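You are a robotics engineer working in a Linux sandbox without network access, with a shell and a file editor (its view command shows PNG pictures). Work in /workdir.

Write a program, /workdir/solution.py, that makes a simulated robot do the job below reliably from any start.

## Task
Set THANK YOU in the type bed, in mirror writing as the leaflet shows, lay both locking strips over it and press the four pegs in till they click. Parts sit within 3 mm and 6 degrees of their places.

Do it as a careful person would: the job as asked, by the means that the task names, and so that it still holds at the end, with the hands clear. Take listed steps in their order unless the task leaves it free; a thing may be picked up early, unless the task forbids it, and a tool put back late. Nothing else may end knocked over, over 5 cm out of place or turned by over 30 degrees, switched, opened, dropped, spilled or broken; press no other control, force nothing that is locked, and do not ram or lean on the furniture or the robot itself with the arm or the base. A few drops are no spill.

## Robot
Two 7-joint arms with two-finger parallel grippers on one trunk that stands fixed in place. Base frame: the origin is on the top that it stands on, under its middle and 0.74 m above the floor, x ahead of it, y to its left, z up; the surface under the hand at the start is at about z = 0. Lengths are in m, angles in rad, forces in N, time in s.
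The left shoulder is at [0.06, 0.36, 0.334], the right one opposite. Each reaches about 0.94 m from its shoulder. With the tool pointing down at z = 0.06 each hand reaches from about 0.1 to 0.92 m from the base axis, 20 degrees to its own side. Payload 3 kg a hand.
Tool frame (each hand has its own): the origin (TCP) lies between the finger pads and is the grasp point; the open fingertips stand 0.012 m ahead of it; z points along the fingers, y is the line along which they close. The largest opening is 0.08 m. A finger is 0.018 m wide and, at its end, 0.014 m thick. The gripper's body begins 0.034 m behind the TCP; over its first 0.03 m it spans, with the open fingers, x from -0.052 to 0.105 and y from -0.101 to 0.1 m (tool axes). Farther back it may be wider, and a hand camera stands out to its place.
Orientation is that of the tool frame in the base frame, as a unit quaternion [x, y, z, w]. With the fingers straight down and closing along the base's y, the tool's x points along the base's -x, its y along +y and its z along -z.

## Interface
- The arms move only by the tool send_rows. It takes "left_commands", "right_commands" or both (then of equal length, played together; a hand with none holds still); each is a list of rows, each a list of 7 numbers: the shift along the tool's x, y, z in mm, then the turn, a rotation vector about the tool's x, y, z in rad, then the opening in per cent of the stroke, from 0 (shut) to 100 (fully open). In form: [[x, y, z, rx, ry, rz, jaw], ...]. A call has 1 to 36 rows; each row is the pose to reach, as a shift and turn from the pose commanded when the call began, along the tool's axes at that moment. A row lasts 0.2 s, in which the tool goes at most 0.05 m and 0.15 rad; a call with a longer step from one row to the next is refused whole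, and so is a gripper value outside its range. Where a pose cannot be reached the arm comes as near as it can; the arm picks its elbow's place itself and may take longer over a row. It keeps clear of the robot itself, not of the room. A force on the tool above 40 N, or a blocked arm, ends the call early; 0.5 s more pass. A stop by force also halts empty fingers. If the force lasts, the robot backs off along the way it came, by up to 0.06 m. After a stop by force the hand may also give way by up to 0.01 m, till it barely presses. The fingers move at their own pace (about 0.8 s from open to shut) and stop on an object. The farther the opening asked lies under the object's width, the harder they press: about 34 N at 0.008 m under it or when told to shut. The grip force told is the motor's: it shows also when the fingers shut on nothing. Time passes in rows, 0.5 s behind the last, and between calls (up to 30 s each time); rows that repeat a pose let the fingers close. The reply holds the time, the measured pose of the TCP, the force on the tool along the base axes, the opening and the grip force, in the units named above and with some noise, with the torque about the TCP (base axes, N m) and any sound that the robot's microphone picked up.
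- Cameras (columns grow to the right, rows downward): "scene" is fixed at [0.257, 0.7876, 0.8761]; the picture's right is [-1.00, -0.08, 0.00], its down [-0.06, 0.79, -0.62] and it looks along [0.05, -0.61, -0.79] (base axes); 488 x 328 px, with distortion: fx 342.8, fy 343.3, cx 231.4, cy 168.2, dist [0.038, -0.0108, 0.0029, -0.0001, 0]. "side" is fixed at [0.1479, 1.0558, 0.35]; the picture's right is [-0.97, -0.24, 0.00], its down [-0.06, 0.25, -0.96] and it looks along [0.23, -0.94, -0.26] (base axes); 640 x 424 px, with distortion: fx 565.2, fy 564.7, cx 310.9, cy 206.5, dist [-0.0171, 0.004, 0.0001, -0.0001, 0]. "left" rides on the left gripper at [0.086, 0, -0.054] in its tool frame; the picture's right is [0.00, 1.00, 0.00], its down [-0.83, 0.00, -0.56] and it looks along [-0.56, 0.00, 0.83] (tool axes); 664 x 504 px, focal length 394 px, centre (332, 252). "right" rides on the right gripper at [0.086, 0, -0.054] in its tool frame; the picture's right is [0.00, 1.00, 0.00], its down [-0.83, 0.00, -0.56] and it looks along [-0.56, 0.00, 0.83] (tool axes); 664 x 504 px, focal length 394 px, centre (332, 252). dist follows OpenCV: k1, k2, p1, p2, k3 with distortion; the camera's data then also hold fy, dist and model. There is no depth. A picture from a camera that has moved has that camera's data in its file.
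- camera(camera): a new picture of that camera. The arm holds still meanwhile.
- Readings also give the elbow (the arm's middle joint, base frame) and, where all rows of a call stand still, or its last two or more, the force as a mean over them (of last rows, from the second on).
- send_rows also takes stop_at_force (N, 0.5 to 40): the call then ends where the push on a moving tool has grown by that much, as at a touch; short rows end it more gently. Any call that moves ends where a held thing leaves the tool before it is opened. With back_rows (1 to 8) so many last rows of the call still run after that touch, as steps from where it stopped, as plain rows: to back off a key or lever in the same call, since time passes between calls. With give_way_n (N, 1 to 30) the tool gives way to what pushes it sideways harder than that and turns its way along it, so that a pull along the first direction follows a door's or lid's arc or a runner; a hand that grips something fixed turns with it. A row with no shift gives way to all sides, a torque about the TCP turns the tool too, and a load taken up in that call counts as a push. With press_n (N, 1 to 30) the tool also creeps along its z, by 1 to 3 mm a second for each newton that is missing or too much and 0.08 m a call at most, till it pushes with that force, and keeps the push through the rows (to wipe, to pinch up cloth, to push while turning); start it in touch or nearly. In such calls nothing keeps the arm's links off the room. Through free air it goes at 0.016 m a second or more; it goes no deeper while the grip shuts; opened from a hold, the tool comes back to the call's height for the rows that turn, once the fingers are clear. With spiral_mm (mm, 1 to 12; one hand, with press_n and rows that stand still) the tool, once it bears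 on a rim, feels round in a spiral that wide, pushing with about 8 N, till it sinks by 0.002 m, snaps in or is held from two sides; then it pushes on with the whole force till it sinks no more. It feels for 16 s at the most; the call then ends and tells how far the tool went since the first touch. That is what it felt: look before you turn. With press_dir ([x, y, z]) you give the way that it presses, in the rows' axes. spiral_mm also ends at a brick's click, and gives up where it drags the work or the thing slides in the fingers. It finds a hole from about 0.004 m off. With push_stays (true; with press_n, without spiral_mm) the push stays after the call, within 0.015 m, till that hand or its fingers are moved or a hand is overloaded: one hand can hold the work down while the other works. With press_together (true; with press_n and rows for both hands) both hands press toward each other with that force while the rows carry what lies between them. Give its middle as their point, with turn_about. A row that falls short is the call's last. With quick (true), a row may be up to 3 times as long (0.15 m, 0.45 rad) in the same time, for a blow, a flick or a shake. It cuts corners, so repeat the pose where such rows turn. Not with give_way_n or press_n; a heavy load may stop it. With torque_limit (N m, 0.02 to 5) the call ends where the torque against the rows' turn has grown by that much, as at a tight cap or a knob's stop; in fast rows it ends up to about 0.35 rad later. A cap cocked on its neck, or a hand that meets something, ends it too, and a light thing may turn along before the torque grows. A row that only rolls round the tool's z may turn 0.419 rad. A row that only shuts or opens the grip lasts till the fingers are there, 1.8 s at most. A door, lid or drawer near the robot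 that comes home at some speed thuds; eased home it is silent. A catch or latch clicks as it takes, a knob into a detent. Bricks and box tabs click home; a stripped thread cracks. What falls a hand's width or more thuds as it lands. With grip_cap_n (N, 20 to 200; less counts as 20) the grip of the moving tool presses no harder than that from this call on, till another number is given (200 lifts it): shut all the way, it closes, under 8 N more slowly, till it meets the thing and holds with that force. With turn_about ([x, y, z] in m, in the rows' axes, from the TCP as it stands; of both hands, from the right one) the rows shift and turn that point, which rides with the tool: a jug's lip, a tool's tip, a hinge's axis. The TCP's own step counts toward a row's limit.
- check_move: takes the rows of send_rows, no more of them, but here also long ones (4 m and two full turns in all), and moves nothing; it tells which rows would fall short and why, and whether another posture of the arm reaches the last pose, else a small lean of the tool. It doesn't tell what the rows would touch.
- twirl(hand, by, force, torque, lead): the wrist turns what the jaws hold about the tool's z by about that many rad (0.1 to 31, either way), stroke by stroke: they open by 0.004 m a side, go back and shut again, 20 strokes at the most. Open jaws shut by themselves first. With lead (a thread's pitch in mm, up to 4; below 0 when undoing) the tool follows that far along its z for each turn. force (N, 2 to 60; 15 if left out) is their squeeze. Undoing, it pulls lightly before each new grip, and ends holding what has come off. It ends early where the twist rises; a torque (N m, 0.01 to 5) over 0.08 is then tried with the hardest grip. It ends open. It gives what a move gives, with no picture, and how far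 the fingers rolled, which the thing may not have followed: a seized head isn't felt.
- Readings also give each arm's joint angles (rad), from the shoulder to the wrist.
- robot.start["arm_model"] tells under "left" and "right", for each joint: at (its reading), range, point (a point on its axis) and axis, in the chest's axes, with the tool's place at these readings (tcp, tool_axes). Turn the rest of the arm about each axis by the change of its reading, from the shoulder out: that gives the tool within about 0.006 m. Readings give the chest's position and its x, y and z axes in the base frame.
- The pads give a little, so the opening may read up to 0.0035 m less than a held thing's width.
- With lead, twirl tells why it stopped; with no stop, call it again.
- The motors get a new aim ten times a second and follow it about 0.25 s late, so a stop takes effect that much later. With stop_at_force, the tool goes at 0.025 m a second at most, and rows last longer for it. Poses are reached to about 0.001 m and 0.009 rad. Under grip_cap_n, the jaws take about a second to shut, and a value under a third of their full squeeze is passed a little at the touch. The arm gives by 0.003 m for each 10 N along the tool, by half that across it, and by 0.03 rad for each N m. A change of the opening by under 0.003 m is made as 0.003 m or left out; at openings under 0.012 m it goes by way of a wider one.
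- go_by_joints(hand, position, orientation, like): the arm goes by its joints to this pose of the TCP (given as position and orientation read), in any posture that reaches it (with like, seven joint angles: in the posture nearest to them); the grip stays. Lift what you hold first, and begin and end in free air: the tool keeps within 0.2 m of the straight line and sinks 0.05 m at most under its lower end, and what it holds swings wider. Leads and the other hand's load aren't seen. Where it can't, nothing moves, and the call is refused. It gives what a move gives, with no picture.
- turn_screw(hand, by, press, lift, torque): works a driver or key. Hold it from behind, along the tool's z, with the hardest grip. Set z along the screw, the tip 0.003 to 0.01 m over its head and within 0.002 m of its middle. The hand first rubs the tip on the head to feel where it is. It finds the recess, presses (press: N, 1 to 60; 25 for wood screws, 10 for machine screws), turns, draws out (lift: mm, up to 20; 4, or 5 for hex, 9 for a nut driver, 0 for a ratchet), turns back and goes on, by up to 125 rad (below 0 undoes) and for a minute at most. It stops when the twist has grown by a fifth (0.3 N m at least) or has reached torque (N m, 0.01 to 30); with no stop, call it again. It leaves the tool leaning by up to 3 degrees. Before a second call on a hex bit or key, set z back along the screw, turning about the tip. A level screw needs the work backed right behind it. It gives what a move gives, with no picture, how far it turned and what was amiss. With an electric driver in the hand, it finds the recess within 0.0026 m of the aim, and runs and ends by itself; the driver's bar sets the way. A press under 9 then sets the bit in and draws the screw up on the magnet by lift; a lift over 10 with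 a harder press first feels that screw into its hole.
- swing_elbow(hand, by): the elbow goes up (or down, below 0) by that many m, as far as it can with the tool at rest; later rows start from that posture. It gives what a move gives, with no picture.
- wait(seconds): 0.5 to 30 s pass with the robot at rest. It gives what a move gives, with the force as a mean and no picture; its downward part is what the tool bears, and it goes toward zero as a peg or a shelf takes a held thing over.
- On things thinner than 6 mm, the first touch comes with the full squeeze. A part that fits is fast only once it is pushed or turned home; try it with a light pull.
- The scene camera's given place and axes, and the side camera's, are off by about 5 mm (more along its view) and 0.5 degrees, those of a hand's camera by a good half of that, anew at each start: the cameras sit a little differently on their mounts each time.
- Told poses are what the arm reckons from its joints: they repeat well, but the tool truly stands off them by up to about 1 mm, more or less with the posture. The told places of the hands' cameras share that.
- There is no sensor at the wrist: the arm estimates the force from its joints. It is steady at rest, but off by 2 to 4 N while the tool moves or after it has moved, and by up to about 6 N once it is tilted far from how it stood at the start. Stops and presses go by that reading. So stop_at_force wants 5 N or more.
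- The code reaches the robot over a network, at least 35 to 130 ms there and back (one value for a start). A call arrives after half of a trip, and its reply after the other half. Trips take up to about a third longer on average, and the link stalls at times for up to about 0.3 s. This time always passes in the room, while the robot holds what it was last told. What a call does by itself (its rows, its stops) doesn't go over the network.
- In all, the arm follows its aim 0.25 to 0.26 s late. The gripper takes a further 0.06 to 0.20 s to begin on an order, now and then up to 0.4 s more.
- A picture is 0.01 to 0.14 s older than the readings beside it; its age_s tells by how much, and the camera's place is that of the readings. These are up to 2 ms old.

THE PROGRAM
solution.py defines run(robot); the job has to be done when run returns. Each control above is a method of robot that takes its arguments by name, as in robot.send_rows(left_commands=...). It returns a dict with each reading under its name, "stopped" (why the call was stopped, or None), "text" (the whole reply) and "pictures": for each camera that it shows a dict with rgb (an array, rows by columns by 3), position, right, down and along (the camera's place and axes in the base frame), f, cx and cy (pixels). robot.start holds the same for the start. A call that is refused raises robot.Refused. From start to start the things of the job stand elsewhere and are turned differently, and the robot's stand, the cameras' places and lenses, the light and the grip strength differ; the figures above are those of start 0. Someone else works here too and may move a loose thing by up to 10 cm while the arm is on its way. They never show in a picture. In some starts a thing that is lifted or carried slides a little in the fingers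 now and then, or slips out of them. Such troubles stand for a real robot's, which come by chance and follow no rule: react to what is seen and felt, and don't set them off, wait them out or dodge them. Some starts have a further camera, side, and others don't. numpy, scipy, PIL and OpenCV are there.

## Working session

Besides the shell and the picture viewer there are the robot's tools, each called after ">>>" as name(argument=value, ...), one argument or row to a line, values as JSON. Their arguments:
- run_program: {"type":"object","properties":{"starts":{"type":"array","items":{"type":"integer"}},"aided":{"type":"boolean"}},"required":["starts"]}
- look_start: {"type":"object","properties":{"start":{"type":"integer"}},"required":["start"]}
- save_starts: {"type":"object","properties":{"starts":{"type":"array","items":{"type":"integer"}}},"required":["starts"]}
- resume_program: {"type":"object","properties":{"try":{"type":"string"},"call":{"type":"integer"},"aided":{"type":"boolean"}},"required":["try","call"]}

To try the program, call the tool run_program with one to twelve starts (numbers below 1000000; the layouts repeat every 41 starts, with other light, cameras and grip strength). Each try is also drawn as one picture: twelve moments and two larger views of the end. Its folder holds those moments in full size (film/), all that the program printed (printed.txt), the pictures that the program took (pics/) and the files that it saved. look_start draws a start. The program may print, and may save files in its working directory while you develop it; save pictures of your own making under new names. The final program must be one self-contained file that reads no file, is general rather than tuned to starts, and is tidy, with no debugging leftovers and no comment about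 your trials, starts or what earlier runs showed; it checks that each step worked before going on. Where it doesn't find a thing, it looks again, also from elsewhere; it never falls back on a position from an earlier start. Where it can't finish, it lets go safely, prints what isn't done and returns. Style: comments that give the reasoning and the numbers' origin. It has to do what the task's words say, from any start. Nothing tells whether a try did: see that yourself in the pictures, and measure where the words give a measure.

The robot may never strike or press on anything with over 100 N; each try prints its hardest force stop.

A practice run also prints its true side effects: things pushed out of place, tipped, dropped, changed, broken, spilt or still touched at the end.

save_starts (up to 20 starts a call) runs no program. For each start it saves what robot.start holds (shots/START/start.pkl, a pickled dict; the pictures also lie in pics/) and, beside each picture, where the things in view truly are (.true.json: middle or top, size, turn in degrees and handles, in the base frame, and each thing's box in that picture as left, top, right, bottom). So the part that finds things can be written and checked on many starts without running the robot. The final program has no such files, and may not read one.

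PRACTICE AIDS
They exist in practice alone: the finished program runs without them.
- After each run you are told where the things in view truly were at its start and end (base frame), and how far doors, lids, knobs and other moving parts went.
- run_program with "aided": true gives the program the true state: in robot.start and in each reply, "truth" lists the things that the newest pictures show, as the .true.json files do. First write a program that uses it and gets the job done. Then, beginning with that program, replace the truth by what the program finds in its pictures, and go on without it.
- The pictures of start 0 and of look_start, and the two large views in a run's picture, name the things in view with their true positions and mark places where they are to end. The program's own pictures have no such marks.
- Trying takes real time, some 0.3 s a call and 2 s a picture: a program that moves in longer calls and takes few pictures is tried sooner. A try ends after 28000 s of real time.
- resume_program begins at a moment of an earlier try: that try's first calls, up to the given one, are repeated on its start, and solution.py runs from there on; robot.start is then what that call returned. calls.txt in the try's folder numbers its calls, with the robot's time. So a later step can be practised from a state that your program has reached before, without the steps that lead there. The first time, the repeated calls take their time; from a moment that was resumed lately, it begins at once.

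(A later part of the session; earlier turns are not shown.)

```bash
cd /workdir; cat src/p2_arm.py
```

```text
# ---------------------------------------------------------------- one arm

class Kinematics:
    """An arm's joints, from the robot's own arm model."""

    # Kept from the joints' ends, in rad; the elbow is close to its end in all near work.
    MARGIN = np.array([0.1, 0.1, 0.1, 0.03, 0.1, 0.1, 0.08])
    # How far each joint moves the hand or its load at most, in m for each rad.
    LEVERS = np.array([0.7, 0.7, 0.6, 0.55, 0.25, 0.25, 0.25])

    def __init__(self, model, chest):
        self.zero = np.array(model["at"])
        self.low, self.high = np.array(model["range"]).T + [self.MARGIN, -self.MARGIN]
        self.low[3] = 0.75   # with less bend at the elbow the arm is stretched and not exact
        self.points = apply(chest, model["point"])
        self.axes = np.array(model["axis"]) @ chest[:3, :3].T
        self.axes /= np.linalg.norm(self.axes, axis=1, keepdims=True)
        self.cross = np.array([np.cross(np.eye(3), axis) for axis in self.axes])
        self.tool = shift(*model["tcp"])
        self.tool[:3, :3] = Rotation.from_matrix(np.array(model["tool_axes"]).T).as_matrix()
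        self.tool = chest @ self.tool
        self.shoulder = self.points[0]
        # The left arm's readings count the other way round the upright axes.
        self.sense = np.sign(self.axes[0, 2])

    def forward(self, joints):
        """The tool's pose, and a point and the direction of each joint's axis."""
        change = (joints - self.zero)[:, None, None]
        links = np.tile(np.eye(4), (8, 1, 1))
        links[1:, :3, :3] += (np.sin(change) * self.cross
                              + (1 - np.cos(change)) * (self.cross @ self.cross))
        links[1:, :3, 3] = self.points - (links[1:, :3, :3] @ self.points[..., None])[..., 0]
        for k in range(2, 8):
            links[k] = links[k - 1] @ links[k]
        points = (links[:7, :3, :3] @ self.points[..., None])[..., 0] + links[:7, :3, 3]
        axes = (links[:7, :3, :3] @ self.axes[..., None])[..., 0]
        return links[7] @ self.tool, points, axes

    def solve(self, joints, goal, moving=1):
        """Joints for this pose, found from the given ones by least joint motion, or None."""
        last = np.inf
        for _ in range(25):
            pose, points, axes = self.forward(joints)
            error = np.concatenate([goal[:3, 3] - pose[:3, 3],
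                                    cv2.Rodrigues(goal[:3, :3] @ pose[:3, :3].T)[0][:, 0]])
            size = np.linalg.norm(error)
            if size < 5e-4:
                return joints
            if abs(size - last) < 0.01 * size:
                break
            jacobian = np.vstack([np.cross(axes, pose[:3, 3] - points).T, axes.T]) * moving
            step = jacobian.T @ np.linalg.solve(jacobian @ jacobian.T + 1e-4 * np.eye(6), error)
            joints = (joints + step / max(1.0, np.abs(step).max() / 0.5)).clip(self.low, self.high)
            last = size
        return None

    def trace(self, joints, goal):
        """The joints after rows along the straight way to the goal, or None. The robot follows
        rows with the least joint motion too."""
        for pose in between(self.forward(joints)[0], goal, 0.06, 0.3):
            joints = self.solve(joints, pose)
            if joints is None:
                break
        return joints

    def polar(self, pose):
        """Bearing and radius from the shoulder, and the tool's twist against that bearing,
        counted as the last joint has it."""
        x, y = pose[:2, 3] - self.shoulder[:2]
        bearing, middle = np.arctan2(y, x), self.sense * (self.low[6] + self.high[6]) / 2
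        yaw = np.arctan2(-pose[1, 0] - pose[0, 1], pose[1, 1] - pose[0, 0])
        return bearing, np.hypot(x, y), wrap(yaw - bearing + middle) - middle

    def from_polar(self, bearing, radius, height, twist=0.0):
        x, y = self.shoulder[:2] + radius * np.array([np.cos(bearing), np.sin(bearing)])
        return tool_pose((x, y, height), bearing + twist)

    def postures(self, goal, swung=False):
        """Joints for this pose: with the elbow upright, and if asked also swung to the sides."""
        bearing, _, twist = self.polar(goal)
        # A half-bent arm at the goal's bearing and twist is near every working posture.
        bent = np.array([self.sense * bearing, 0, 0, 2.3, 0, 0.84, -self.sense * twist])
        tries = [(bent, (1, 1, 0, 1, 1, 1, 1))]
        if swung:
            tries += [(bent + [elbow, 0.6, -elbow, 0, wrist, 0, -wrist], 1)
                      for elbow in (0.6, -0.6, 1.3, -1.3) for wrist in (0, 1.6, -1.6)]
        solutions = (self.solve(start.clip(self.low, self.high), goal, moving)
                     for start, moving in tries)
        return (joints for joints in solutions if joints is not None)

    def line(self, a, b, step=0.03):
        """Postures from a to b, all joints moving evenly, with the hand at most a step apart."""
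        return np.linspace(a, b, int(abs(b - a) @ self.LEVERS / step) + 2)

    def waypoints(self, a, b):
        """Postures that may lead round something between two postures: above and behind each,
        folded up at its bearing, and random ones. The seed only makes a plan repeatable."""
        found = []
        for joints in (a, b):
            pose = self.forward(joints)[0]
            bearing, _, twist = self.polar(pose)
            found += [self.trace(joints, shift(z=up) @ pose) for up in (0.04, 0.1, 0.2, 0.32)]
            found.append(self.trace(joints, pose @ shift(z=-0.07)))
            for radius, height in ((0.4, 0.18), (0.35, 0.34), (0.5, 0.2), (0.32, 0.55)):
                found += self.postures(self.from_polar(bearing, radius, height, twist))
        random = np.random.default_rng(0)
        scatter = random.normal((0, -0.25, 0, 0, 0, 0.25, 0), (0.4, 0.3, 0.2, 0.3, 0.3, 0.3, 0.5), (30, 7))
        return ([joints for joints in found if joints is not None],
                (np.linspace(a, b, 30) + scatter).clip(self.low, self.high))

    def spheres(self, joints, hand):
        """Spheres round the shoulder and upper arm (5), the elbow and forearm (8), and the hand."""
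        pose, points, axes = self.forward(joints)
        shoulder, upper, elbow, wrist = points[1], points[2], points[3], points[5]
        centres = [shoulder + s * axes[1] for s in (-0.07, 0.07)]
        centres += [shoulder + s * (upper - shoulder) for s in (0.25, 0.5, 0.75)]
        centres += [elbow + s * axes[3] for s in (-0.06, 0.06)]
        centres += [wrist - s * self.sense * axes[4] for s in (0.1, 0.2, 0.3)]
        centres += [wrist + s * axes[5] for s in (-0.03, 0.03, 0.075)]
        return np.vstack([as_spheres(centres, 0.06), moved_spheres(pose, hand)])

    def gap(self, obstacles, joints, hand=None):
        """Clearance of the arm, and the hand if one is given, from the obstacles, and of the hand
        from its own upper arm."""
        spheres = self.spheres(joints, HAND_SPHERES if hand is None else hand)
        return min(obstacles.gap(spheres[4:13] if hand is None else spheres[4:]),
                   sphere_gap(spheres[13:], spheres[:5]))


ARM_GAP = 0.04       # kept between the two arms; the robot itself stops them at about 0.02 m


class Arm:
    """Plans and commands the moves of one arm, and keeps track of what it holds.

    Rows swing the elbow sideways bit by bit, and the robot does not keep it off the room. So rows
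    are used only for short straight moves, and all longer ways go by joints.
    """

    def __init__(self, job, side):
        self.job, self.side = job, side
        start = job.robot.start
        chest = shift(*start["chest position"])
        chest[:3, :3] = np.array(start["chest axes"]).T
        self.model = Kinematics(start["arm_model"][side], chest)
        self.outward = 1 if side == "left" else -1   # the sign of y on its own side
        self.opening = self.width                    # as last asked for
        self.mount = np.eye(4)   # the camera's true place, seen from its told place
        self.bed = None          # the bed's pose as this arm reckons it
        self.held = None         # the part in the fingers
        self.grasp = None        # how it was taken
        self.in_hand = None      # and its pose in the tool frame
        self.failed = []         # tool poses that did not work in the present step

    def read(self, name):
        return np.array(self.job.reply[f"{self.side}_{name}"], float)

    @property
    def other(self):
        return next(arm for arm in self.job.arms if arm is not self)

    @property
    def pose(self):
        pose = shift(*self.read("position"))
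        pose[:3, :3] = Rotation.from_quat(self.read("orientation")).as_matrix()
        return pose

    @property
    def joints(self):
        return self.read("joint angles")

    @property
    def width(self):
        return float(self.read("grip_width"))

    def has_failed(self, tool):
        return any(np.linalg.norm(tool[:3, 3] - pose[:3, 3]) < 0.01 and apart(tool, pose)[1] < 0.1
                   for pose in self.failed)

    def strain(self, tool):
        """Lower for the poses that the arm takes with ease."""
        bearing, radius, twist = self.model.polar(tool)
        return 3 * lean(tool) + 0.1 * abs(twist) + 0.1 * abs(bearing) + abs(radius - 0.45)

    # -- commands

    def rows(self, poses):
        """Rows count from the measured pose, so each call makes up for the lag of the last."""
        origin, jaw = inverse(self.pose), float(np.clip(self.opening / 0.08 * 100, 0, 100))
        twists = [to_twist(origin @ pose) for pose in poses]
        return {f"{self.side}_commands": [[*(twist[:3] / MM).tolist(), *twist[3:].tolist(), jaw]
                                          for twist in twists]}

    def allows(self, poses):
        """Ask the robot whether it would get through these poses."""
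        try:
            answer = self.job.robot.check_move(**self.rows(poses))
        except self.job.robot.Refused:
            return False
        return f"{self.side} hand would fall short" not in answer

    def command(self, control, **arguments):
        """Make a move and see that the load is still there. Returns why it stopped early, or None."""
        stopped = self.job.call(control, **arguments)["stopped"]
        if self.held and not self.holds(self.grasp):
            part, self.held, place = self.held, None, self.pose[:3, 3]
            if place[2] < 0.09:   # it may have come to rest close by
                self.move(shift(z=0.04) @ self.pose)
            raise Lost(part, place, f"slipped out of the {self.side} hand")
        return stopped

    def send(self, poses, **options):
        """Run through these poses, one a row. Returns why the arm stopped early, or None."""
        # 20 rows turn less than half a turn, so their rotation vectors do not flip.
        for first in range(0, len(poses), 20):
            batch = poses[first:first + 20]
            lead_in = between(self.pose, batch[0], 0.045, 0.145)[:-1]
            if len(lead_in) > 1:
                return "it fell short"
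            if stopped := self.command("send_rows", **self.rows(lead_in + batch), **options):
                return stopped
        return None

    def move(self, goal, step=0.03, **options):
        """Straight to the goal, and one row more to settle."""
        return self.send(between(self.pose, goal, step) + [goal], **options)

    def settle(self, goal):
        """Friction in the joints leaves up to 1 mm; nudging halves that."""
        for _ in range(3):
            distance, angle = apart(self.pose, goal)
            if distance < 0.35 * MM and angle < 0.006:
                break
            self.move(goal)

    def swing(self, joints):
        """Move all joints evenly to this posture."""
        # The robot wants the tool within 0.2 m of a straight line; legs of 1.2 rad keep it so.
        legs = int(abs(joints - self.joints)[:6].max() / 1.2) + 1
        for end in np.linspace(self.joints, joints, legs + 1)[1:]:
            poses = [self.model.forward(each)[0] for each in self.model.line(self.joints, end)[1:]]
            goal = poses[-1]
            try:
                stopped = self.command(
                    "go_by_joints", hand=self.side, position=goal[:3, 3].tolist(), like=end.tolist(),
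                    orientation=Rotation.from_matrix(goal[:3, :3]).as_quat().tolist())
            except Refusal:   # in tight places only rows will do
                stopped = self.send(poses) if self.allows(poses[:20]) else "the robot refused"
            distance, angle = apart(self.pose, goal)
            if stopped or distance > 0.01 or angle > 0.05:
                raise Setback(f"the {self.side} hand did not get there: {stopped or 'it fell short'}")

    def set_jaw(self, opening):
        self.opening = opening
        self.send([self.pose] * 2)

    def holds(self, grasp):
        """The pads give, so the opening reads up to 3.5 mm under the part's width.
        In a skew grasp the part may turn to a narrower side."""
        least = 3 * MM if grasp.hold == "skew" else grasp.width - 4 * MM
        return least < self.width < grasp.width + 3 * MM

    def grip(self, part, grasp, in_hand):
        """Shut the jaws; returns whether they stopped at the part's width."""
        opening = self.opening
        self.set_jaw(0.0)
        if not self.holds(grasp):
            self.set_jaw(opening)
            return False
        # The pads have turned the part square to them and pushed it to the middle.
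        x, _, z, _, swivel, _ = to_twist(in_hand @ grasp.tool)
        self.in_hand = shift(x, 0, z) @ turn("y", swivel) @ inverse(grasp.tool)
        self.held, self.grasp = part, grasp
        return True

    def release(self, opening=None):
        """Open the jaws. A force on the tool halts them; then the hand eases off and tries again."""
        self.held, opening = None, opening or self.grasp.opening
        for _ in range(3):
            self.set_jaw(opening)
            if self.width > opening - 3.5 * MM:
                break
            self.move(shift(z=MM) @ self.pose)

    def look(self):
        picture = self.job.robot.camera(camera=self.side)["pictures"][self.side]
        return View(picture, self)

    # -- clearance

    def fingers(self):
        """The fingers as convex pieces in the base frame."""
        pad = slab((18 * MM, 15 * MM), (-5 * MM, FINGER_TIP), 0, 7 * MM)
        stem = np.vstack([slab((19 * MM, 13 * MM), [-3 * MM], 0, 9 * MM),
                          slab((24 * MM, 20 * MM), [-36 * MM], 0, 19 * MM)])
        return [apply(self.pose, (piece + [0, self.width / 2, 0]) * [1, sign, 1])
                for piece in (pad, stem) for sign in (-1, 1)]

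    def hand(self):
        """Spheres of the hand and its load, in the tool frame."""
        spheres = hand_spheres(self.width)
        if self.held is None:
            return spheres
        return np.vstack([spheres, as_spheres(apply(self.in_hand, self.held.points()))])

    def spheres(self):
        """The whole arm as it stands."""
        return self.model.spheres(self.joints, self.hand())

    def travel_obstacles(self, spheres=None):
        # Unseen or moved parts are allowed for by a slab over the whole table, a block high.
        slab = solid(np.eye(4), (4.0, 4.0, BLOCK_TOP), -1.0)
        return Obstacles(self.job.table.solids(without=[self.held, self.other.held]) + [slab],
                         spheres)

    def posture(self, obstacles, goal, then=None, swung=False):
        """Joints for the goal, from which rows can go on to `then`, with the arm 3 mm clear at
        both; None if there are none. The hand itself is the caller's concern."""
        for joints in self.model.postures(goal, swung):
            ends = [joints] if then is None else [joints, self.model.trace(joints, then)]
            if all(end is not None and self.model.gap(obstacles, end) > 3 * MM for end in ends):
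                return joints
        return None

    # -- routes

    def route(self, final, obstacles):
        """The postures to pass on a free way to the final one, or None."""
        model, hand = self.model, self.hand()
        plain, scattered = model.waypoints(self.joints, final)
        stops = np.array([self.joints, final, *plain, *scattered])
        tight = [(model.forward(end)[0][:3, 3], model.gap(obstacles, end, hand)) for end in stops[:2]]

        def surcharge(a, b):
            """A leg needs 12 mm of room and is better with 30 mm. Ends that are tighter than
            that are left and reached at a widening gap."""
            line, extra = model.line(a, b), 0
            for joints in np.roll(line, len(line) // 2, axis=0):
                place, gap = model.forward(joints)[0][:3, 3], model.gap(obstacles, joints, hand)
                widening = min(room - 1.5 * MM + (0.08 if room > 0 else 0.5) * np.linalg.norm(place - end)
                               for end, room in tight)
                if gap < min(12 * MM, widening):
                    return np.inf
                if gap < min(30 * MM, widening):
                    extra = 2
            return extra

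        # A leg costs its time, counted in rad, with 0.6 for starting and stopping. Only the legs
        # of the shortest way are tested, until one way has passed whole.
        costs, tested = cdist(stops, stops, "chebyshev") + 0.6, set()
        costs[-len(scattered):] += 1
        while True:
            lengths, onward = dijkstra(costs.T, indices=1, return_predecessors=True)
            if np.isinf(lengths[0]):
                return None
            way = [0]
            while way[-1] != 1:
                way.append(onward[way[-1]])
            leg = next((leg for leg in zip(way, way[1:]) if leg not in tested), None)
            if leg is None:
                return stops[way[1:]]
            tested.add(leg)
            costs[leg] += surcharge(*stops[list(leg)])

    def travel(self, goal, then=None, keep_free=None, make_room=True):
        """Go to a pose in free air, from which rows are to go on to the pose `then`. The other
        arm first makes room, also round the spheres of keep_free."""
        model, obstacles, hand = self.model, self.travel_obstacles(), self.hand()
        try:
            final = self.posture(obstacles, goal, then, swung=True)
            way = None if final is None else self.route(final, obstacles)
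            if way is not None and make_room:
                corners = [self.joints, *way] + ([] if then is None else [model.trace(final, then)])
                swept = np.vstack([model.spheres(joints, hand) for a, b in zip(corners, corners[1:])
                                   for joints in model.line(a, b, 0.08)[1:]]
                                  + ([] if keep_free is None else [keep_free]))
                if sphere_gap(swept, self.other.spheres()) < ARM_GAP:
                    self.other.park(swept)
            if way is None or not self.pass_other(final):
                raise Setback(f"the {self.side} hand has no free way to {goal[:3, 3].round(2)}")
            if then is not None and not self.allows([goal, then]):
                raise Setback(f"the {self.side} hand may not go to {then[:3, 3].round(2)}")
        except Lost:
            raise
        except Setback:
            self.failed += [goal] if then is None else [goal, then]
            raise

    def pass_other(self, final):
        """Take a way that leads past the other arm; returns whether there was one."""
        way = self.route(final, self.travel_obstacles(self.other.spheres() + [0, 0, 0, 0.01]))
        for joints in [] if way is None else way:
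            self.swing(joints)
        return way is not None

    def park(self, keep_free=None):
        """Fold the arm up near its own shoulder, as clear of the given spheres as it can be."""
        present = self.other.spheres()
        keep_free = present if keep_free is None else np.vstack([keep_free, present])
        obstacles, hand, choices = self.travel_obstacles(), self.hand(), []
        for height, bearing in itertools.product((0.42, 0.25), (35, 0, 70, -30, 100, -55, 125)):
            goal = self.model.from_polar(self.outward * bearing * DEG, 0.33, height)
            for joints in self.model.postures(goal):
                if self.model.gap(obstacles, joints, hand) > 0.025:
                    room = sphere_gap(self.model.spheres(joints, hand), keep_free)
                    choices.append((min(round(room, 2), 2 * ARM_GAP), joints))
        for _, joints in sorted(choices, key=lambda choice: -choice[0])[:4]:
            if abs(joints - self.joints).max() < 0.15 or self.pass_other(joints):
                return
```

```bash
cd /workdir; cat src/p4_plan.py
```

```text
# ---------------------------------------------------------------- choosing grasps

# hold: which end the pads take. "top" and "bottom" come along the part's axis, "upper" and
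# "lower" from the side; those four leave the other end free for the other hand. "skew" takes
# the part any way round, only to get it out of a corner.
# tool: the tool's pose in the part's frame; square: the same without any slant.
# width: the part's, between the pads; opening: the jaws', on the way in and out.
Grasp = namedtuple("Grasp", "hold tool square width opening")

# The TCP's height on the part's axis, and the part's size there. The pads reach 12 mm ahead and
# 9 mm to the side, so each hold stays 1.5 to 4 mm from the next step in the part or the table.
HEAD, SHANK = (2 * HEAD_RADIUS,) * 2, (2 * SHANK_RADIUS,) * 2
HOLDS = {
    "block": {"top": (30 * MM, BODY), "upper": (26 * MM, BODY),
              "bottom": (0, FOOT), "lower": (5 * MM, FOOT)},
    "peg": {"top": (14.5 * MM, HEAD), "upper": (10.5 * MM, HEAD),
            "bottom": (-14.5 * MM, SHANK), "lower": (-11 * MM, SHANK)},
    "strip": {"top": (14 * MM, (None, STRIP_WIDTH))},
}
HOLD_PITCH = {"top": 0, "upper": np.pi / 2, "bottom": np.pi, "lower": -np.pi / 2}
OPPOSITE = {"lower": "top", "bottom": "upper"}
# Pitches of the hand in degrees. At -35 its camera, at 60 its back comes down to the table.
PITCHES = (0, 15, -12, 30, -25, 42, -35, 52, 60)


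def slanted(hold, square, width, pitch=0, room=11 * MM):
    """A slanted finger's corner reaches lower, so the hand stays back by as much."""
    back = FINGER_TIP * (np.cos(pitch * DEG) - 1) + 9 * MM * abs(np.sin(pitch * DEG))
    return Grasp(hold, square @ shift(z=-back) @ turn("y", pitch * DEG), square, width, width + room)


@cache
def grasps(kind):
    """Square grasps, and slanted ones that keep the hand's body off something tall."""
    yaws = {"block": range(0, 360, 90), "peg": range(0, 360, 10), "strip": (0, 180)}[kind]
    offsets = (0, -0.03, 0.03, -0.06, 0.06) if kind == "strip" else (0,)
    result = []
    for (hold, (height, size)), yaw, x in itertools.product(HOLDS[kind].items(), yaws, offsets):
        square = tool_pose((x, 0, height), yaw * DEG, HOLD_PITCH[hold])
        width = size[yaw % 180 == 0]
        if hold in ("upper", "lower"):
            square = square @ shift(z=-5 * MM)   # the fingertips end 2 mm above the table
        result += [slanted(hold, square, width, pitch)
                   for pitch in (PITCHES if hold in ("top", "upper") else [0])]
        if (kind, hold) == ("peg", "lower"):     # so shallow that the hand clears set letters
            result.append(slanted(hold, square @ shift(z=-3.6 * MM), width))
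    return result


def skew_grasps(part):
    """Grasps from any side round whatever of the part stands highest, and for a strip also
    by a bar between two windows, with the hand along the strip."""
    if part.kind == "strip":
        for (x, _), yaw, pitch in itertools.product(pocket_places(part.name)[1:], (-90, 90), PITCHES):
            square = tool_pose((x - PITCH / 2, 0, 14 * MM), yaw * DEG)
            yield slanted("skew", square, PITCH - WINDOW[0], pitch, 7 * MM)
    points = apply(part.pose, part.points())
    top = points[:, 2].max()
    points = points[points[:, 2] > top - 18 * MM]
    for yaw in np.arange(0, 360, 15) * DEG:
        local = points @ turn("z", yaw)[:3, :3]
        middle = turn("z", yaw)[:2, :2] @ (local.min(0) + local.max(0))[:2] / 2
        square = inverse(part.pose) @ tool_pose((*middle, max(top - 7 * MM, 14 * MM)), yaw)
        if np.ptp(local[:, 1]) < 0.06:
            yield from (slanted("skew", square, np.ptp(local[:, 1]), pitch) for pitch in PITCHES)


def slant(grasp):
    return np.arccos(np.clip(grasp.tool[:3, 2] @ grasp.square[:3, 2], -1, 1))


def hover(tool, height=0.052):
    """Back along the fingers, and up as far as it takes for them to clear all blocks."""
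    return shift(z=height * (1 + tool[2, 2])) @ tool @ shift(z=-height)


def alike(part, place):
    """The poses that can't be told from this one."""
    turns = 36 if part.kind == "peg" else 2 if part.name in HALF_TURN_ALIKE else 1
    return [place @ turn("z", 2 * np.pi * k / turns) for k in range(turns)]


class Planner:
    """Finds grasps and poses that the arms can reach without touching anything else."""

    def __init__(self, job, part, place):
        self.arms, self.table, self.part, self.place = job.arms, job.table, part, place
        top = solid(np.eye(4), (4.0, 4.0, -MM), -1.0)
        self.others, self.points = Obstacles(self.table.solids(without=[part])), part.points()
        self.obstacles = Obstacles(self.table.solids(without=[part]) + [top])
        self.stand, self.room = Obstacles(self.table.stand), job.arms[0].travel_obstacles()
        self.known = {}

    def fits(self, arm, tool, opening, swung=False, room=1.5 * MM):
        """Whether the arm reaches this pose, and the hand has room there and on the way in."""
        hand = hand_spheres(opening)
        return (all(self.obstacles.gap(moved_spheres(hover(tool, height), hand)) > room
                    for height in (0, 0.02, 0.052))
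                and not arm.has_failed(tool)
                and arm.posture(self.room, hover(tool), tool, swung) is not None)

    def cramped(self, tool):
        """Close to the stand the robot's own guard may have the last word."""
        return self.stand.gap(moved_spheres(tool, HAND_SPHERES)) < 0.02

    def setting(self, arm, grasp):
        """The place, turned as suits, that this arm can bring the part to in this grasp."""
        # Across their other side, blocks leave no room for the fingers between them.
        if grasp.hold != "top" or slant(grasp) > 0.01 or grasp.width == BODY[0]:
            return None
        places = alike(self.part, self.place)
        if self.part.kind == "peg":   # the fingers best close across the row
            ease = [abs((place @ grasp.tool)[0, 1]) for place in places]
        else:
            ease = [0] * len(places)
        ranked = sorted(range(len(places)),
                        key=lambda k: ease[k] + 0.1 * arm.strain(arm.bed @ places[k] @ grasp.tool))
        return next((places[k] for k in ranked
                     if self.fits(arm, arm.bed @ places[k] @ grasp.tool, grasp.width + 7 * MM)), None)

    def leads_on(self, arm, grasp):
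        """Whether this grasp leads to the place, or to a handover that helps."""
        if (self.part.kind, grasp.hold) == ("peg", "lower"):   # an upright peg can't be put down
            arm, grasp = arm.other, grasps("peg")[0]
        key = arm, id(grasp)
            self.known[key] = grasp.hold in OPPOSITE or self.setting(arm, grasp) is not None

    def pickings(self, pose, choices, onward=False, most_lean=62 * DEG, spare=0.0, swung=False):
        """(arm, grasp) that can take a part at this pose, the easiest first."""
        pairs = [(arm, grasp) for grasp in choices for arm in self.arms
                 if lean(pose @ grasp.square) < min(most_lean, 48 * DEG)
                 and lean(pose @ grasp.tool) < most_lean]
        # A strip held off its middle hangs askew.
        pairs.sort(key=lambda pair: pair[0].strain(pose @ pair[1].tool)
                   + 5 * abs(pair[1].square[0, 3]) * (self.part.kind == "strip"))
        return ((arm, grasp) for arm, grasp in pairs
                if (not onward or self.leads_on(arm, grasp))
                and self.fits(arm, pose @ grasp.tool, grasp.opening + spare, swung))

    def picking(self):
        """The best (arm, grasp) for the part where it lies."""
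        pose, choices = self.part.pose, grasps(self.part.kind)
        square = [grasp for grasp in choices if slant(grasp) < 0.01]
        skew = list(skew_grasps(self.part))
        pair = (next(self.pickings(pose, square, onward=True), None)
                or next(self.pickings(pose, choices), None)
                or next(self.pickings(pose, skew), None)
                or next(self.pickings(pose, choices + skew, swung=True), None))
        if pair is None:
            raise Unreachable(f"no hand can get at {self.part}")
        return pair

    def clearance(self, pose):
        """How far the part would be from all other things at this pose."""
        return self.others.distances(apply(pose, self.points)).min()

    def resting(self, arm):
        """A free spot for the held part, from which it can be taken on to its place."""
        square = arm.grasp.square
        points = apply(tool_pose((0, 0, 0)) @ inverse(square), self.points)
        height = -points[:, 2].min()
        # Round the bed, on the robot's side of the leaflet: there is nothing but parts there.
        front = (inverse(self.table.bed) @ self.table.leaflet)[1, 3] - 0.05
        spots = [(self.table.bed @ shift(x, y))[:2, 3] for x in np.arange(-0.39, 0.4, 0.03)
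                 for y in np.arange(front, -0.2, -0.03)]
        spots.sort(key=lambda spot: np.linalg.norm(spot - arm.pose[:2, 3]))
        choices = [grasp for grasp in grasps(self.part.kind) if slant(grasp) < 0.01]
        for clearance, onward in ((0.03, True), (0.015, True), (0.02, False)):
            for spot in spots:
                if self.others.gap(as_spheres([(*spot, 0.01)], 0.009 + clearance)) < 0:
                    continue
                for yaw in heading(self.table.bed) + np.arange(8) * np.pi / 4:
                    pose = tool_pose((*spot, height), yaw) @ inverse(square)
                    tool = pose @ inverse(arm.in_hand)
                    if (self.clearance(pose) > clearance
                            and not self.cramped(tool) and self.fits(arm, tool, arm.width + 0.02)
                            and (not onward or any(
                                not self.cramped(pose @ grasp.tool)
                                for _, grasp in self.pickings(pose, choices, True, 0.1, 0.01)))):
                        return pose
        raise Setback(f"there is no free spot for {self.part}")

    def meeting(self, giver):
        """The giver's pose and the taker's grasp for a handover. The hands form a V, back to
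        back, which leaves their cameras on the outside."""
        taker, hold = giver.other, OPPOSITE[giver.grasp.hold]
        facing = turn("y", np.pi / 2) @ turn("z", np.pi)
        grasp = min((each for each in grasps(self.part.kind) if each.hold == hold),
                    key=lambda each: apart(giver.in_hand @ each.tool, facing)[1] + slant(each))
        bed = Obstacles([solid(self.table.bed, (*BED_SIZE, 1.0))])
        places = [(x, y, z, yaw) for z in (0.11, 0.17, 0.24) for yaw in (0, -20, 20, -40)
                  for x in (0.42, 0.38, 0.34, 0.46, 0.3, 0.26) for y in (0, -0.07, 0.07, 0.14)]
        # A part that falls here should not fall into the bed.
        places.sort(key=lambda place: bed.gap(as_spheres([place[:3]])) < 0.03)
        hand = hand_spheres(0.04)
        for *place, yaw in places:
            giving = tool_pose(place, (yaw - 90 * giver.outward) * DEG, -45 * DEG)
            taking = giving @ giver.in_hand @ grasp.tool
            # The giver backs off afterwards, the taker comes up from behind.
            back = shift(z=-0.07)
            moves = [(giver, giving, giving @ back), (taker, taking @ back, taking)]
            if all(not arm.has_failed(first) and not arm.has_failed(last)
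                   and min(self.room.gap(moved_spheres(pose, hand)) for pose in (first, last)) > 15 * MM
                   and arm.posture(self.room, first, last) is not None for arm, first, last in moves):
                return giving, grasp
        raise Setback("there is no room for the hands to meet")
```

```bash
cd /workdir; cat src/p5_job.py
```

```text
# ---------------------------------------------------------------- the job

# The three steps of the task, each a list of parts and their places in the bed.
STEPS = [[(letter, LETTER_PLACE[letter]) for letter in "THANKYOU"], list(STRIP_PLACE.items()),
         [("peg", place) for place in PEG_PLACES]]
# The tool's pose in a frame at the camera that looks along its -z. The aim lies a little above the
# picture's middle, away from the fingers, which are then 27 degrees off it toward -x.
AIMING = (turn("z", -np.pi / 2) @ turn("x", np.pi) @ inverse(CAMERA_IN_TOOL @ turn("x", 0.12)))
ALL_ROUND = np.arange(8) * np.pi / 4


def about(bearing):
    return [bearing, bearing + 0.45, bearing - 0.45]


class Job:
    def __init__(self, robot):
        self.robot, self.reply, self.clicks = robot, robot.start, 0
        self.arms = [Arm(self, side) for side in SIDES]
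        self.table = Table(stand_solids([arm.model.shoulder for arm in self.arms]))

    def call(self, control, **arguments):
        try:
            self.reply = getattr(self.robot, control)(**arguments)
        except self.robot.Refused as refusal:
            raise Refusal(f"the robot refused a move: {refusal}") from refusal
        self.clicks += any(sound in str(self.reply.get("heard")) for sound in ("snap", "click"))
        return self.reply

    # -- looking

    def first_look(self, arm, point):
        """The hand goes up and toward its own shoulder, which is safe in an unknown room,
        and turns its camera on a point of the table."""
        bearing, _, twist = arm.model.polar(arm.pose)
        above = arm.model.from_polar(bearing, 0.34, 0.42, twist)
        x, y = point - above[:2, 3]
        slant = np.arctan2(np.hypot(x, y) + 0.07, 0.5)   # the camera is 0.07 back and 0.5 up
        for pose in (above, tool_pose(above[:3, 3], np.arctan2(y, x), LOOK_DOWN - slant - 0.1)):
            for joints in arm.model.postures(pose):
                arm.swing(joints)
        return arm.look()

    def look_at(self, point, distance, tilts=(0, 20, 35, 50), bearings=ALL_ROUND, arms=None):
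        """A picture with this point near its middle, or None. The line from the point to the
        camera is off the vertical by the first of the tilts (degrees) that gives a free view,
        toward any of the bearings."""
        tall, obstacles = Obstacles(self.table.tall_solids()), self.arms[0].travel_obstacles()
        for tilt in tilts:
            eyes = [shift(*point) @ turn("z", bearing) @ turn("y", tilt * DEG) @ shift(z=distance)
                    for bearing in (bearings if tilt else bearings[:1])]
            choices = [(arm, eye @ turn("z", spin) @ AIMING, np.linspace(point, eye[:3, 3], 12))
                       for eye in eyes if tall.let_see(eye[:3, 3], np.add(point, (0, 0, 0.01)))
                       for spin in ALL_ROUND for arm in arms or self.arms]
            for arm, tool, sight in sorted(choices, key=lambda each: each[0].strain(each[1])):
                if (obstacles.gap(moved_spheres(tool, arm.hand())) > 0.015
                        and not arm.has_failed(tool) and arm.posture(obstacles, tool) is not None):
                    with suppress(Setback):
                        arm.travel(tool, keep_free=as_spheres(sight, 0.05))
                        return arm.look()
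        return None

    def scan(self, spots, distance, *side):
        """Pictures that between them show all of these spots that can be seen. Each is aimed at
        the thickest crowd of spots that are left."""
        while len(spots):
            gaps = cdist(spots, spots)
            aim = (gaps < 0.45 * distance).sum(1).argmax()
            done = gaps[aim] < 0.06
            if view := self.look_at(spots[aim], distance, *side):
                done |= view.shows(spots, self.table)
                yield view
            spots = spots[~done]

    def find_work_place(self):
        """Find the bed and the leaflet, and calibrate both cameras. Returns the pictures."""
        views = []
        for point in ((0.4, 0.05), (0.35, 0.25), (0.35, -0.2), (0.2, 0.05), (0.55, 0.05)):
            with suppress(Setback):
                views += [self.first_look(arm, point) for arm in self.arms]
                bed = best_fit(find_bed(view) for view in views)
                if bed.agreement > 0.6:
                    self.table.bed = bed.pose
                    self.table.leaflet = find_leaflet(views, bed.pose).pose
                    return views + [view for arm in self.arms for view in self.calibrate(arm, views)]
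        raise Setback("the type bed was not found")

    def calibrate(self, arm, views):
        """Look at the bed from above, and from both ends of the rows as the hand will work there."""
        middle, along = self.table.bed[:3, 3] + [0, 0, BED_TOP], heading(self.table.bed)
        close = [self.look_at(middle, 0.3, arms=[arm])]
        close += [self.look_at(middle, 0.19, (27, 12), about(end), [arm]) for end in (along, along + np.pi)]
        close = [view for view in close if view]
        bed = fit_mount(arm, close + [view for view in views if view.arm is arm], self.table.bed)
        if bed.agreement < 0.65:
            arm.mount = np.eye(4)
            raise Setback(f"the {arm.side} camera could not be calibrated")
        arm.bed = self.table.bed = bed.pose
        return close

    def note(self, view, but=None):
        """Bring the list of parts up to date from a picture; parts named `but` are left out."""
        parts = self.table.parts
        for name, pose, _, distance in sight_parts(view, self.table):
            if name == but:
                continue

            def away(part):
                return np.linalg.norm(part.pose[:2, 3] - pose[:2, 3])

            if name == "peg":
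                # A block's shaded side can look like brass.
                if any(part.kind == "block" and away(part) < 0.028 for part in parts):
                    continue
                known = [part for part in parts if part.name == name and away(part) < 0.017]
            else:
                known = [part for part in parts if part.name == name]
            if not known:
                parts.append(Part(name, pose, distance))
            for part in known[:1]:
                fixed = part.placed or any(arm.held is part for arm in self.arms)
                if not fixed and (distance < part.seen_from + 0.02 or away(part) > 8 * MM):
                    part.pose = min(alike(part, pose), key=lambda each: apart(each, part.pose)[1])
                    part.seen_from = distance
        return view

    def survey(self, views=()):
        """Look over all of the table that the parts are laid out on."""
        table, views = self.table, list(views)
        spots = table.spots(apply(table.bed, (0, 0.04, 0)), (0.48, 0.3))
        for view in views:
            spots = spots[~view.shows(spots, table)]
        views += self.scan(spots, 0.36)
        table.leaflet = fit(views, [LEAFLET_SHAPE], table.leaflet, reach=8 * MM).pose
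        table.rack = next((rack for rack in (find_rack(views[::-1]), table.rack)
                           if rack is not None), None)
        table.parts = [part for part in table.parts if part.placed]
        for view in views:
            self.note(view)

    def search(self, name, around=None):
        """Look for a part that has fallen or was moved, round its last place or else everywhere.
        A toppled block shows its letter to one side only, so the look from above is followed by
        slanting ones. Returns the part or None."""
        if around is None:
            spots, distance = self.table.spots(self.table.bed[:3, 3], (0.64, 0.4)), 0.36
        else:
            spots, distance = self.table.spots(around, (0.1, 0.1)), 0.3
        sides = [()] + [((35, 20), about(bearing)) for bearing in (0, 2.1, -2.1)]
        tried = []
        for view in (view for side in sides for view in self.scan(spots, distance, *side)):
            for spot in stray_spots(self.note(view, but=name), name, self.table)[:3]:
                rough = view.ground(spot, 0.02)[0]
                if any(np.linalg.norm(rough - earlier) < 0.025 for earlier in tried):
                    continue
                tried.append(rough)
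                pose = self.examine(name, view, spot)
                if pose is not None:
                    self.table.parts.append(Part(name, pose, 0.2))
                    return self.table.parts[-1]
        return None

    def examine(self, name, view, spot):
        """The pose of the part that a picture seems to show at this pixel, or None."""
        point, views, plain = view.ground(spot, 0.02)[0], [], []
        sides = [()] + [((42, 28), about(bearing)) for bearing in ALL_ROUND[1::2]]
        closer = (self.look_at(point, 0.2, *side) for side in sides)
        for each in filter(None, itertools.chain([view], closer)):
            views.append(each)
            ray = (each.pose[:3, 3] - point) / each.distance(point)
            for seen in sight_parts(each, self.table):
                if seen.name == name and np.linalg.norm(seen.pose[:3, 3] - point) < 0.04:
                    # Two looks 20 degrees apart agree on its place only if it is on the table.
                    if any(ray @ other < 0.94 and apart(pose, seen.pose)[0] < 4 * MM
                           for other, pose in plain):
                        return seen.pose
                    plain.append((ray, seen.pose))
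        found = search_pose(views, name, spot, self.table)
        return found.pose if found.agreement > 0.55 and found.seen > 20 else None

    def shows_set(self, view, name, place):
        """Whether the picture shows such a part at this place in the bed. One that stands 3 mm
        too high is seen about as far to the side."""
        home = self.measure_bed(view.arm, view) @ place
        if name == "peg":   # its wall mirrors the strip, but its top is plainly brass
            ring = view.project(apply(home, disc(6 * MM, [PEG_HALF])))
            brass = colour(view.sample(view.rgb, ring[None]), "brass")[0] > 0.3
            return (brass & view.clear(ring)).mean() > 0.8
        covering = [corners_of(box) for part in self.table.parts
                    if part.placed and part.kind == "block" and name in ROW_Y
                    for box in part.solids(pad=MM)[1:]]
        found = fit([view], [SHAPES[name]], home, (0.005, 0.005, 0, 0, 0, 0.05), 2.5 * MM,
                    covering=covering)
        return found.agreement > 0.55 and apart(found.pose, home)[0] < 2.5 * MM

    def inspect(self, steps):
        """Look at the bed, from several sides if need be, and strike off what is not there."""
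        doubtful = [step for step in steps if self.table.part_at(*step)]
        middle = self.table.bed[:3, 3] + [0, 0, 0.04]
        for side in [()] + [((20,), about(bearing)) for bearing in ALL_ROUND[::2]]:
            if view := doubtful and self.look_at(middle, 0.26, *side):
                doubtful = [step for step in doubtful if not self.shows_set(view, *step)]
        for step in doubtful:
            self.table.parts.remove(self.table.part_at(*step))

    # -- taking and giving

    def approach(self, part, place):
        """Bring a hand over the part and measure it from there. Returns the arm and the grasp."""
        for _ in range(25):
            arm, grasp = Planner(self, part, place).picking()
            planned = part.pose @ grasp.tool
            try:
                arm.travel(hover(planned), planned)
            except Setback:
                continue
            arm.set_jaw(grasp.opening)
            self.measure(arm.look(), part)
            tool = part.pose @ grasp.tool
            distance, angle = apart(planned, tool)
            if distance < 0.01 and angle < 0.25:
                if (Planner(self, part, place).fits(arm, tool, grasp.opening, True, 0.5 * MM)
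                        and arm.allows([hover(tool), tool])):
                    return arm, grasp
                arm.failed.append(tool)
        raise Unreachable(f"no hand gets to {part}")

    def pick(self, part, place):
        """Take the part up; returns the arm that holds it."""
        arm, grasp = self.approach(part, place)
        tool = part.pose @ grasp.tool
        arm.move(hover(tool))
        stopped = arm.move(hover(tool, MM), stop_at_force=10)
        if not stopped:
            arm.settle(tool)
        if stopped or not arm.grip(part, grasp, inverse(arm.pose) @ part.pose):
            arm.move(hover(tool))
            arm.failed.append(tool)
            if not part.on_table():
                raise Lost(part, tool[:3, 3], "was missed")
            raise Setback(f"the {arm.side} hand missed {part}")
        arm.move(hover(arm.pose), step=0.02)
        return arm

    def measure(self, view, part):
        """Find a part again from close by."""
        expected = part.pose
        # A fallen part has just been measured from all sides, which is better than from one.
        self.note(view, but=None if part.on_table() else part.name)
        if part.pose is expected and part.on_table():
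            found = fit([view], [SHAPES[part.name]], expected, reach=4 * MM)
            if found.agreement < 0.5:
                raise Lost(part, expected[:3, 3], "is no longer where it was")
            part.pose, part.seen_from = found.pose, view.distance(expected[:3, 3])

    def hand_over(self, giver, place):
        """The other hand takes the part's free end, which turns it by a right angle.
        Returns the arm that holds it afterwards."""
        taker, part = giver.other, giver.held
        giving, grasp = Planner(self, part, place).meeting(giver)
        giver.travel(giving)
        pose, views = giver.pose @ giver.in_hand, []
        taker.travel(pose @ grasp.tool @ shift(z=-0.065), pose @ grasp.tool, make_room=False)
        taker.set_jaw(grasp.opening + 4 * MM)
        shape = PEG_HEAD if part.kind == "peg" else SHAPES[part.name]
        for back in (0.03, 0.0):
            views.append(taker.look())
            found = fit(views, [shape], pose, (0.003,) * 3 + (0.05, 0.05, 0.001), 4 * MM, axes=pose)
            if found.agreement > 0.5:
                pose = found.pose
            stopped = taker.move(pose @ grasp.tool @ shift(z=-back), stop_at_force=10)
        if stopped or not taker.grip(part, grasp, inverse(taker.pose) @ pose):
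            taker.move(taker.pose @ shift(z=-0.065))   # it has swivelled in the giver's pads
            return giver
        giver.release()
        giver.move(giver.pose @ shift(z=-0.07))
        return taker

    def put_down(self, arm, place):
        """Lay the held part on the table, where it can be taken anew."""
        part = arm.held
        rest = Planner(self, part, place).resting(arm)
        tool = rest @ inverse(arm.in_hand)
        arm.travel(shift(z=0.052) @ tool, tool)
        view = self.note(arm.look())
        if Planner(self, part, place).clearance(rest) < 8 * MM:
            raise Setback(f"the spot for {part} is not free after all")
        if arm.grasp.hold != "skew":
            self.measure_held(arm, view, over_bed=False)
        tool = rest @ inverse(arm.in_hand)
        arm.move(shift(z=6 * MM) @ tool, stop_at_force=8)
        arm.move(shift(z=-0.5 * MM) @ tool, step=1.5 * MM, stop_at_force=6)
        part.pose, part.seen_from = rest, np.inf
        arm.release()
        arm.move(hover(arm.pose))

    # -- setting

    def measure_held(self, arm, view, over_bed=True):
        """The pads fix a part across the jaws; it can still slide and swivel between them."""
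        part = arm.held
        spread = (4 * MM, 0.5 * MM, 3 * MM, 0.01, 0.12, 0.01)
        shapes = [SHAPES[part.name]] + [BLOCK_WOOD] * (part.kind == "block" and over_bed)
        near = [np.eye(4), shift(z=5 * MM)]
        far = [shift(x) for x in (-6 * MM, 6 * MM)] + [turn("y", a) for a in (-0.5, -0.25, 0.25, 0.5)]
        for slides, least in ((near, 0.5), (far, 0.65)):
            found = best_fit(fit([view], shapes, view.tool @ slid @ arm.in_hand, spread, 3 * MM,
                                 axes=view.tool) for slid in slides)
            if found.agreement > least:
                arm.in_hand = inverse(view.tool) @ found.pose
                return

    def measure_bed(self, arm, view):
        """The bed as this picture has it: the arm's own error cancels out against it."""
        covering = [corners_of(box) for part in self.table.parts
                    if part.placed or part is arm.held
                    for box in part.solids(view.tool @ arm.in_hand if part is arm.held else None)]
        found = fit([view], BED_SHAPES, arm.bed, (MM, MM, 0, 0, 0, 0.003), 2.5 * MM,
                    covering=covering)
        return found.pose if found.agreement > 0.6 and found.seen > 60 else arm.bed

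    def set_part(self, arm, place):
        """Lower the held part into its place and let go. Returns whether it went in."""
        part, bed, clicks = arm.held, arm.bed, self.clicks
        # How far above its place a part first meets something: the pocket's rim, the tops of
        # the letters, the strip's top.
        depth = {"block": POCKET_DEPTH, "strip": BLOCK_TOP - FOOT[2], "peg": PEG_HALF}[part.kind]
        high = LETTER_TOP + 0.014 - apply(place, part.points())[:, 2].min()

        def tool(lift):
            return bed @ shift(z=lift) @ place @ inverse(arm.in_hand)

        def height():
            return arm.pose[2, 3] - tool(0)[2, 3]

        arm.travel(tool(high), tool(0))
        self.measure_held(arm, arm.look())
        for _ in range(3):
            arm.move(tool(depth + 3.5 * MM), stop_at_force=8)
            view = arm.look()
            self.measure_held(arm, view)
            bed = self.measure_bed(arm, view)
            arm.settle(tool(depth + 3 * MM))
            if part.kind != "peg":
                arm.move(tool(-0.5 * MM), step=1.5 * MM, stop_at_force=7)
            # The play is 0.5 mm a side, less than the aim is good for: feel for the way in.
            if height() > 2 * MM:
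                arm.send([arm.pose] * 5, press_n=28 if part.kind == "peg" else 10, spiral_mm=4,
                         press_dir=(-arm.pose[2, :3]).tolist())
            # A peg that has not clicked yet stands higher, but is held by its hole.
            if height() < (6 * MM if part.kind == "peg" else 4 * MM):
                break
        else:
            arm.move(tool(high))
            return False
        part.pose, part.placed = self.table.bed @ place, True
        arm.release(arm.grasp.width + 7 * MM)
        arm.move(shift(z=0.04) @ arm.pose, step=0.02)
        if part.kind == "peg":
            part.placed = self.clicks > clicks or self.press(arm, bed @ place @ arm.grasp.tool)
        else:
            part.placed = self.shows_set(arm.look(), part.name, place)
        if not part.placed:
            raise Lost(part, part.pose[:3, 3], "did not stay in its place")
        return True

    def press(self, arm, grasp_pose):
        """A stiff peg slides in the pads before it clicks: push on its head with the shut fingers.
        Returns whether it clicked."""
        clicks = self.clicks
        touch = shift(z=PEG_HALF + FINGER_TIP - HOLDS["peg"]["top"][0]) @ grasp_pose
        arm.opening = 0.0
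        arm.move(shift(z=0.02) @ touch)
        for force in (25, 38):
            if self.clicks == clicks:
                # The arm gives by 3 mm for each 10 N, so it aims that much deeper.
                arm.move(shift(z=-0.3 * MM * force - 2 * MM) @ touch, step=MM, stop_at_force=force)
                arm.move(shift(z=0.012) @ touch)
        arm.move(shift(z=0.04) @ touch)
        return self.clicks > clicks

    def bring(self, name, place):
        """Take one part from wherever it lies to its place."""
        table, part, lost_at, reason = self.table, None, None, None
        for arm in self.arms:
            arm.failed = []
        for _ in range(12):
            try:
                arm = next((arm for arm in self.arms if arm.held), None)
                if arm is None:
                    if lost_at is not None:
                        part, lost_at = self.search(name, lost_at), None
                    loose = [each for each in table.parts if each.name == name and not each.placed]
                    if part not in loose:
                        part = (min(loose, key=lambda each: (each.troubles, each.seen_from))
                                if loose else self.search(name))
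                    if part is None:
                        reason = "it is nowhere to be seen"
                        break
                    arm = self.pick(part, place)
                planner = Planner(self, arm.held, place)
                if arm.grasp.hold in OPPOSITE and planner.leads_on(arm, arm.grasp):
                    arm = self.hand_over(arm, place)
                turned = planner.setting(arm, arm.grasp)
                if turned is not None and self.set_part(arm, turned):
                    return
                self.put_down(arm, place)
                reason = "it did not go in"
            except Lost as lost:
                table.parts.remove(lost.part)
                lost_at, reason = lost.place, lost
            except Unreachable as setback:
                part.troubles += 1
                reason = setback
                break
            except Setback as setback:
                reason = setback
        self.empty_hands(place)
        raise Setback(f"{Part(name, None)} is not in its place: {reason}")

    def empty_hands(self, place):
        """Lay down what is still held: in a free spot, or else right under the hand."""
        for arm in self.arms:
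            if arm.held:
                with suppress(Setback):
                    self.put_down(arm, place)
            if arm.held:
                with suppress(Setback):
                    above = arm.pose
                    arm.move(shift(z=0.014 - above[2, 3]) @ above, step=5 * MM, stop_at_force=6)
                    arm.release()
                    arm.move(above)

    def do_step(self, steps):
        """What cannot be done at once is tried again after the rest, from a fresh look."""
        for attempt in range(3):
            reasons = []
            if attempt:
                self.survey()
            for name, place in steps:
                if not self.table.part_at(name, place):
                    try:
                        self.bring(name, place)
                    except Setback as setback:
                        reasons.append(str(setback))
            self.inspect(steps)
            if all(self.table.part_at(*step) for step in steps):
                return
        raise Setback("; ".join(reasons) or "a part does not stay in its place")

    def do(self):
        try:
            self.survey(self.find_work_place())
            for steps in STEPS:
                self.do_step(steps)
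            print("Done: THANK YOU is set, both strips lie over it and all four pegs clicked.")
        except Setback as setback:
            missing = [str(Part(name, None)) for steps in STEPS for name, place in steps
                       if not self.table.part_at(name, place)]
            print(f"Not done ({setback}). Still to be set: {', '.join(missing)}.")
        for arm in self.arms:
            if self.table.leaflet is not None:
                with suppress(Setback):
                    arm.park()


def run(robot):
    Job(robot).do()
```

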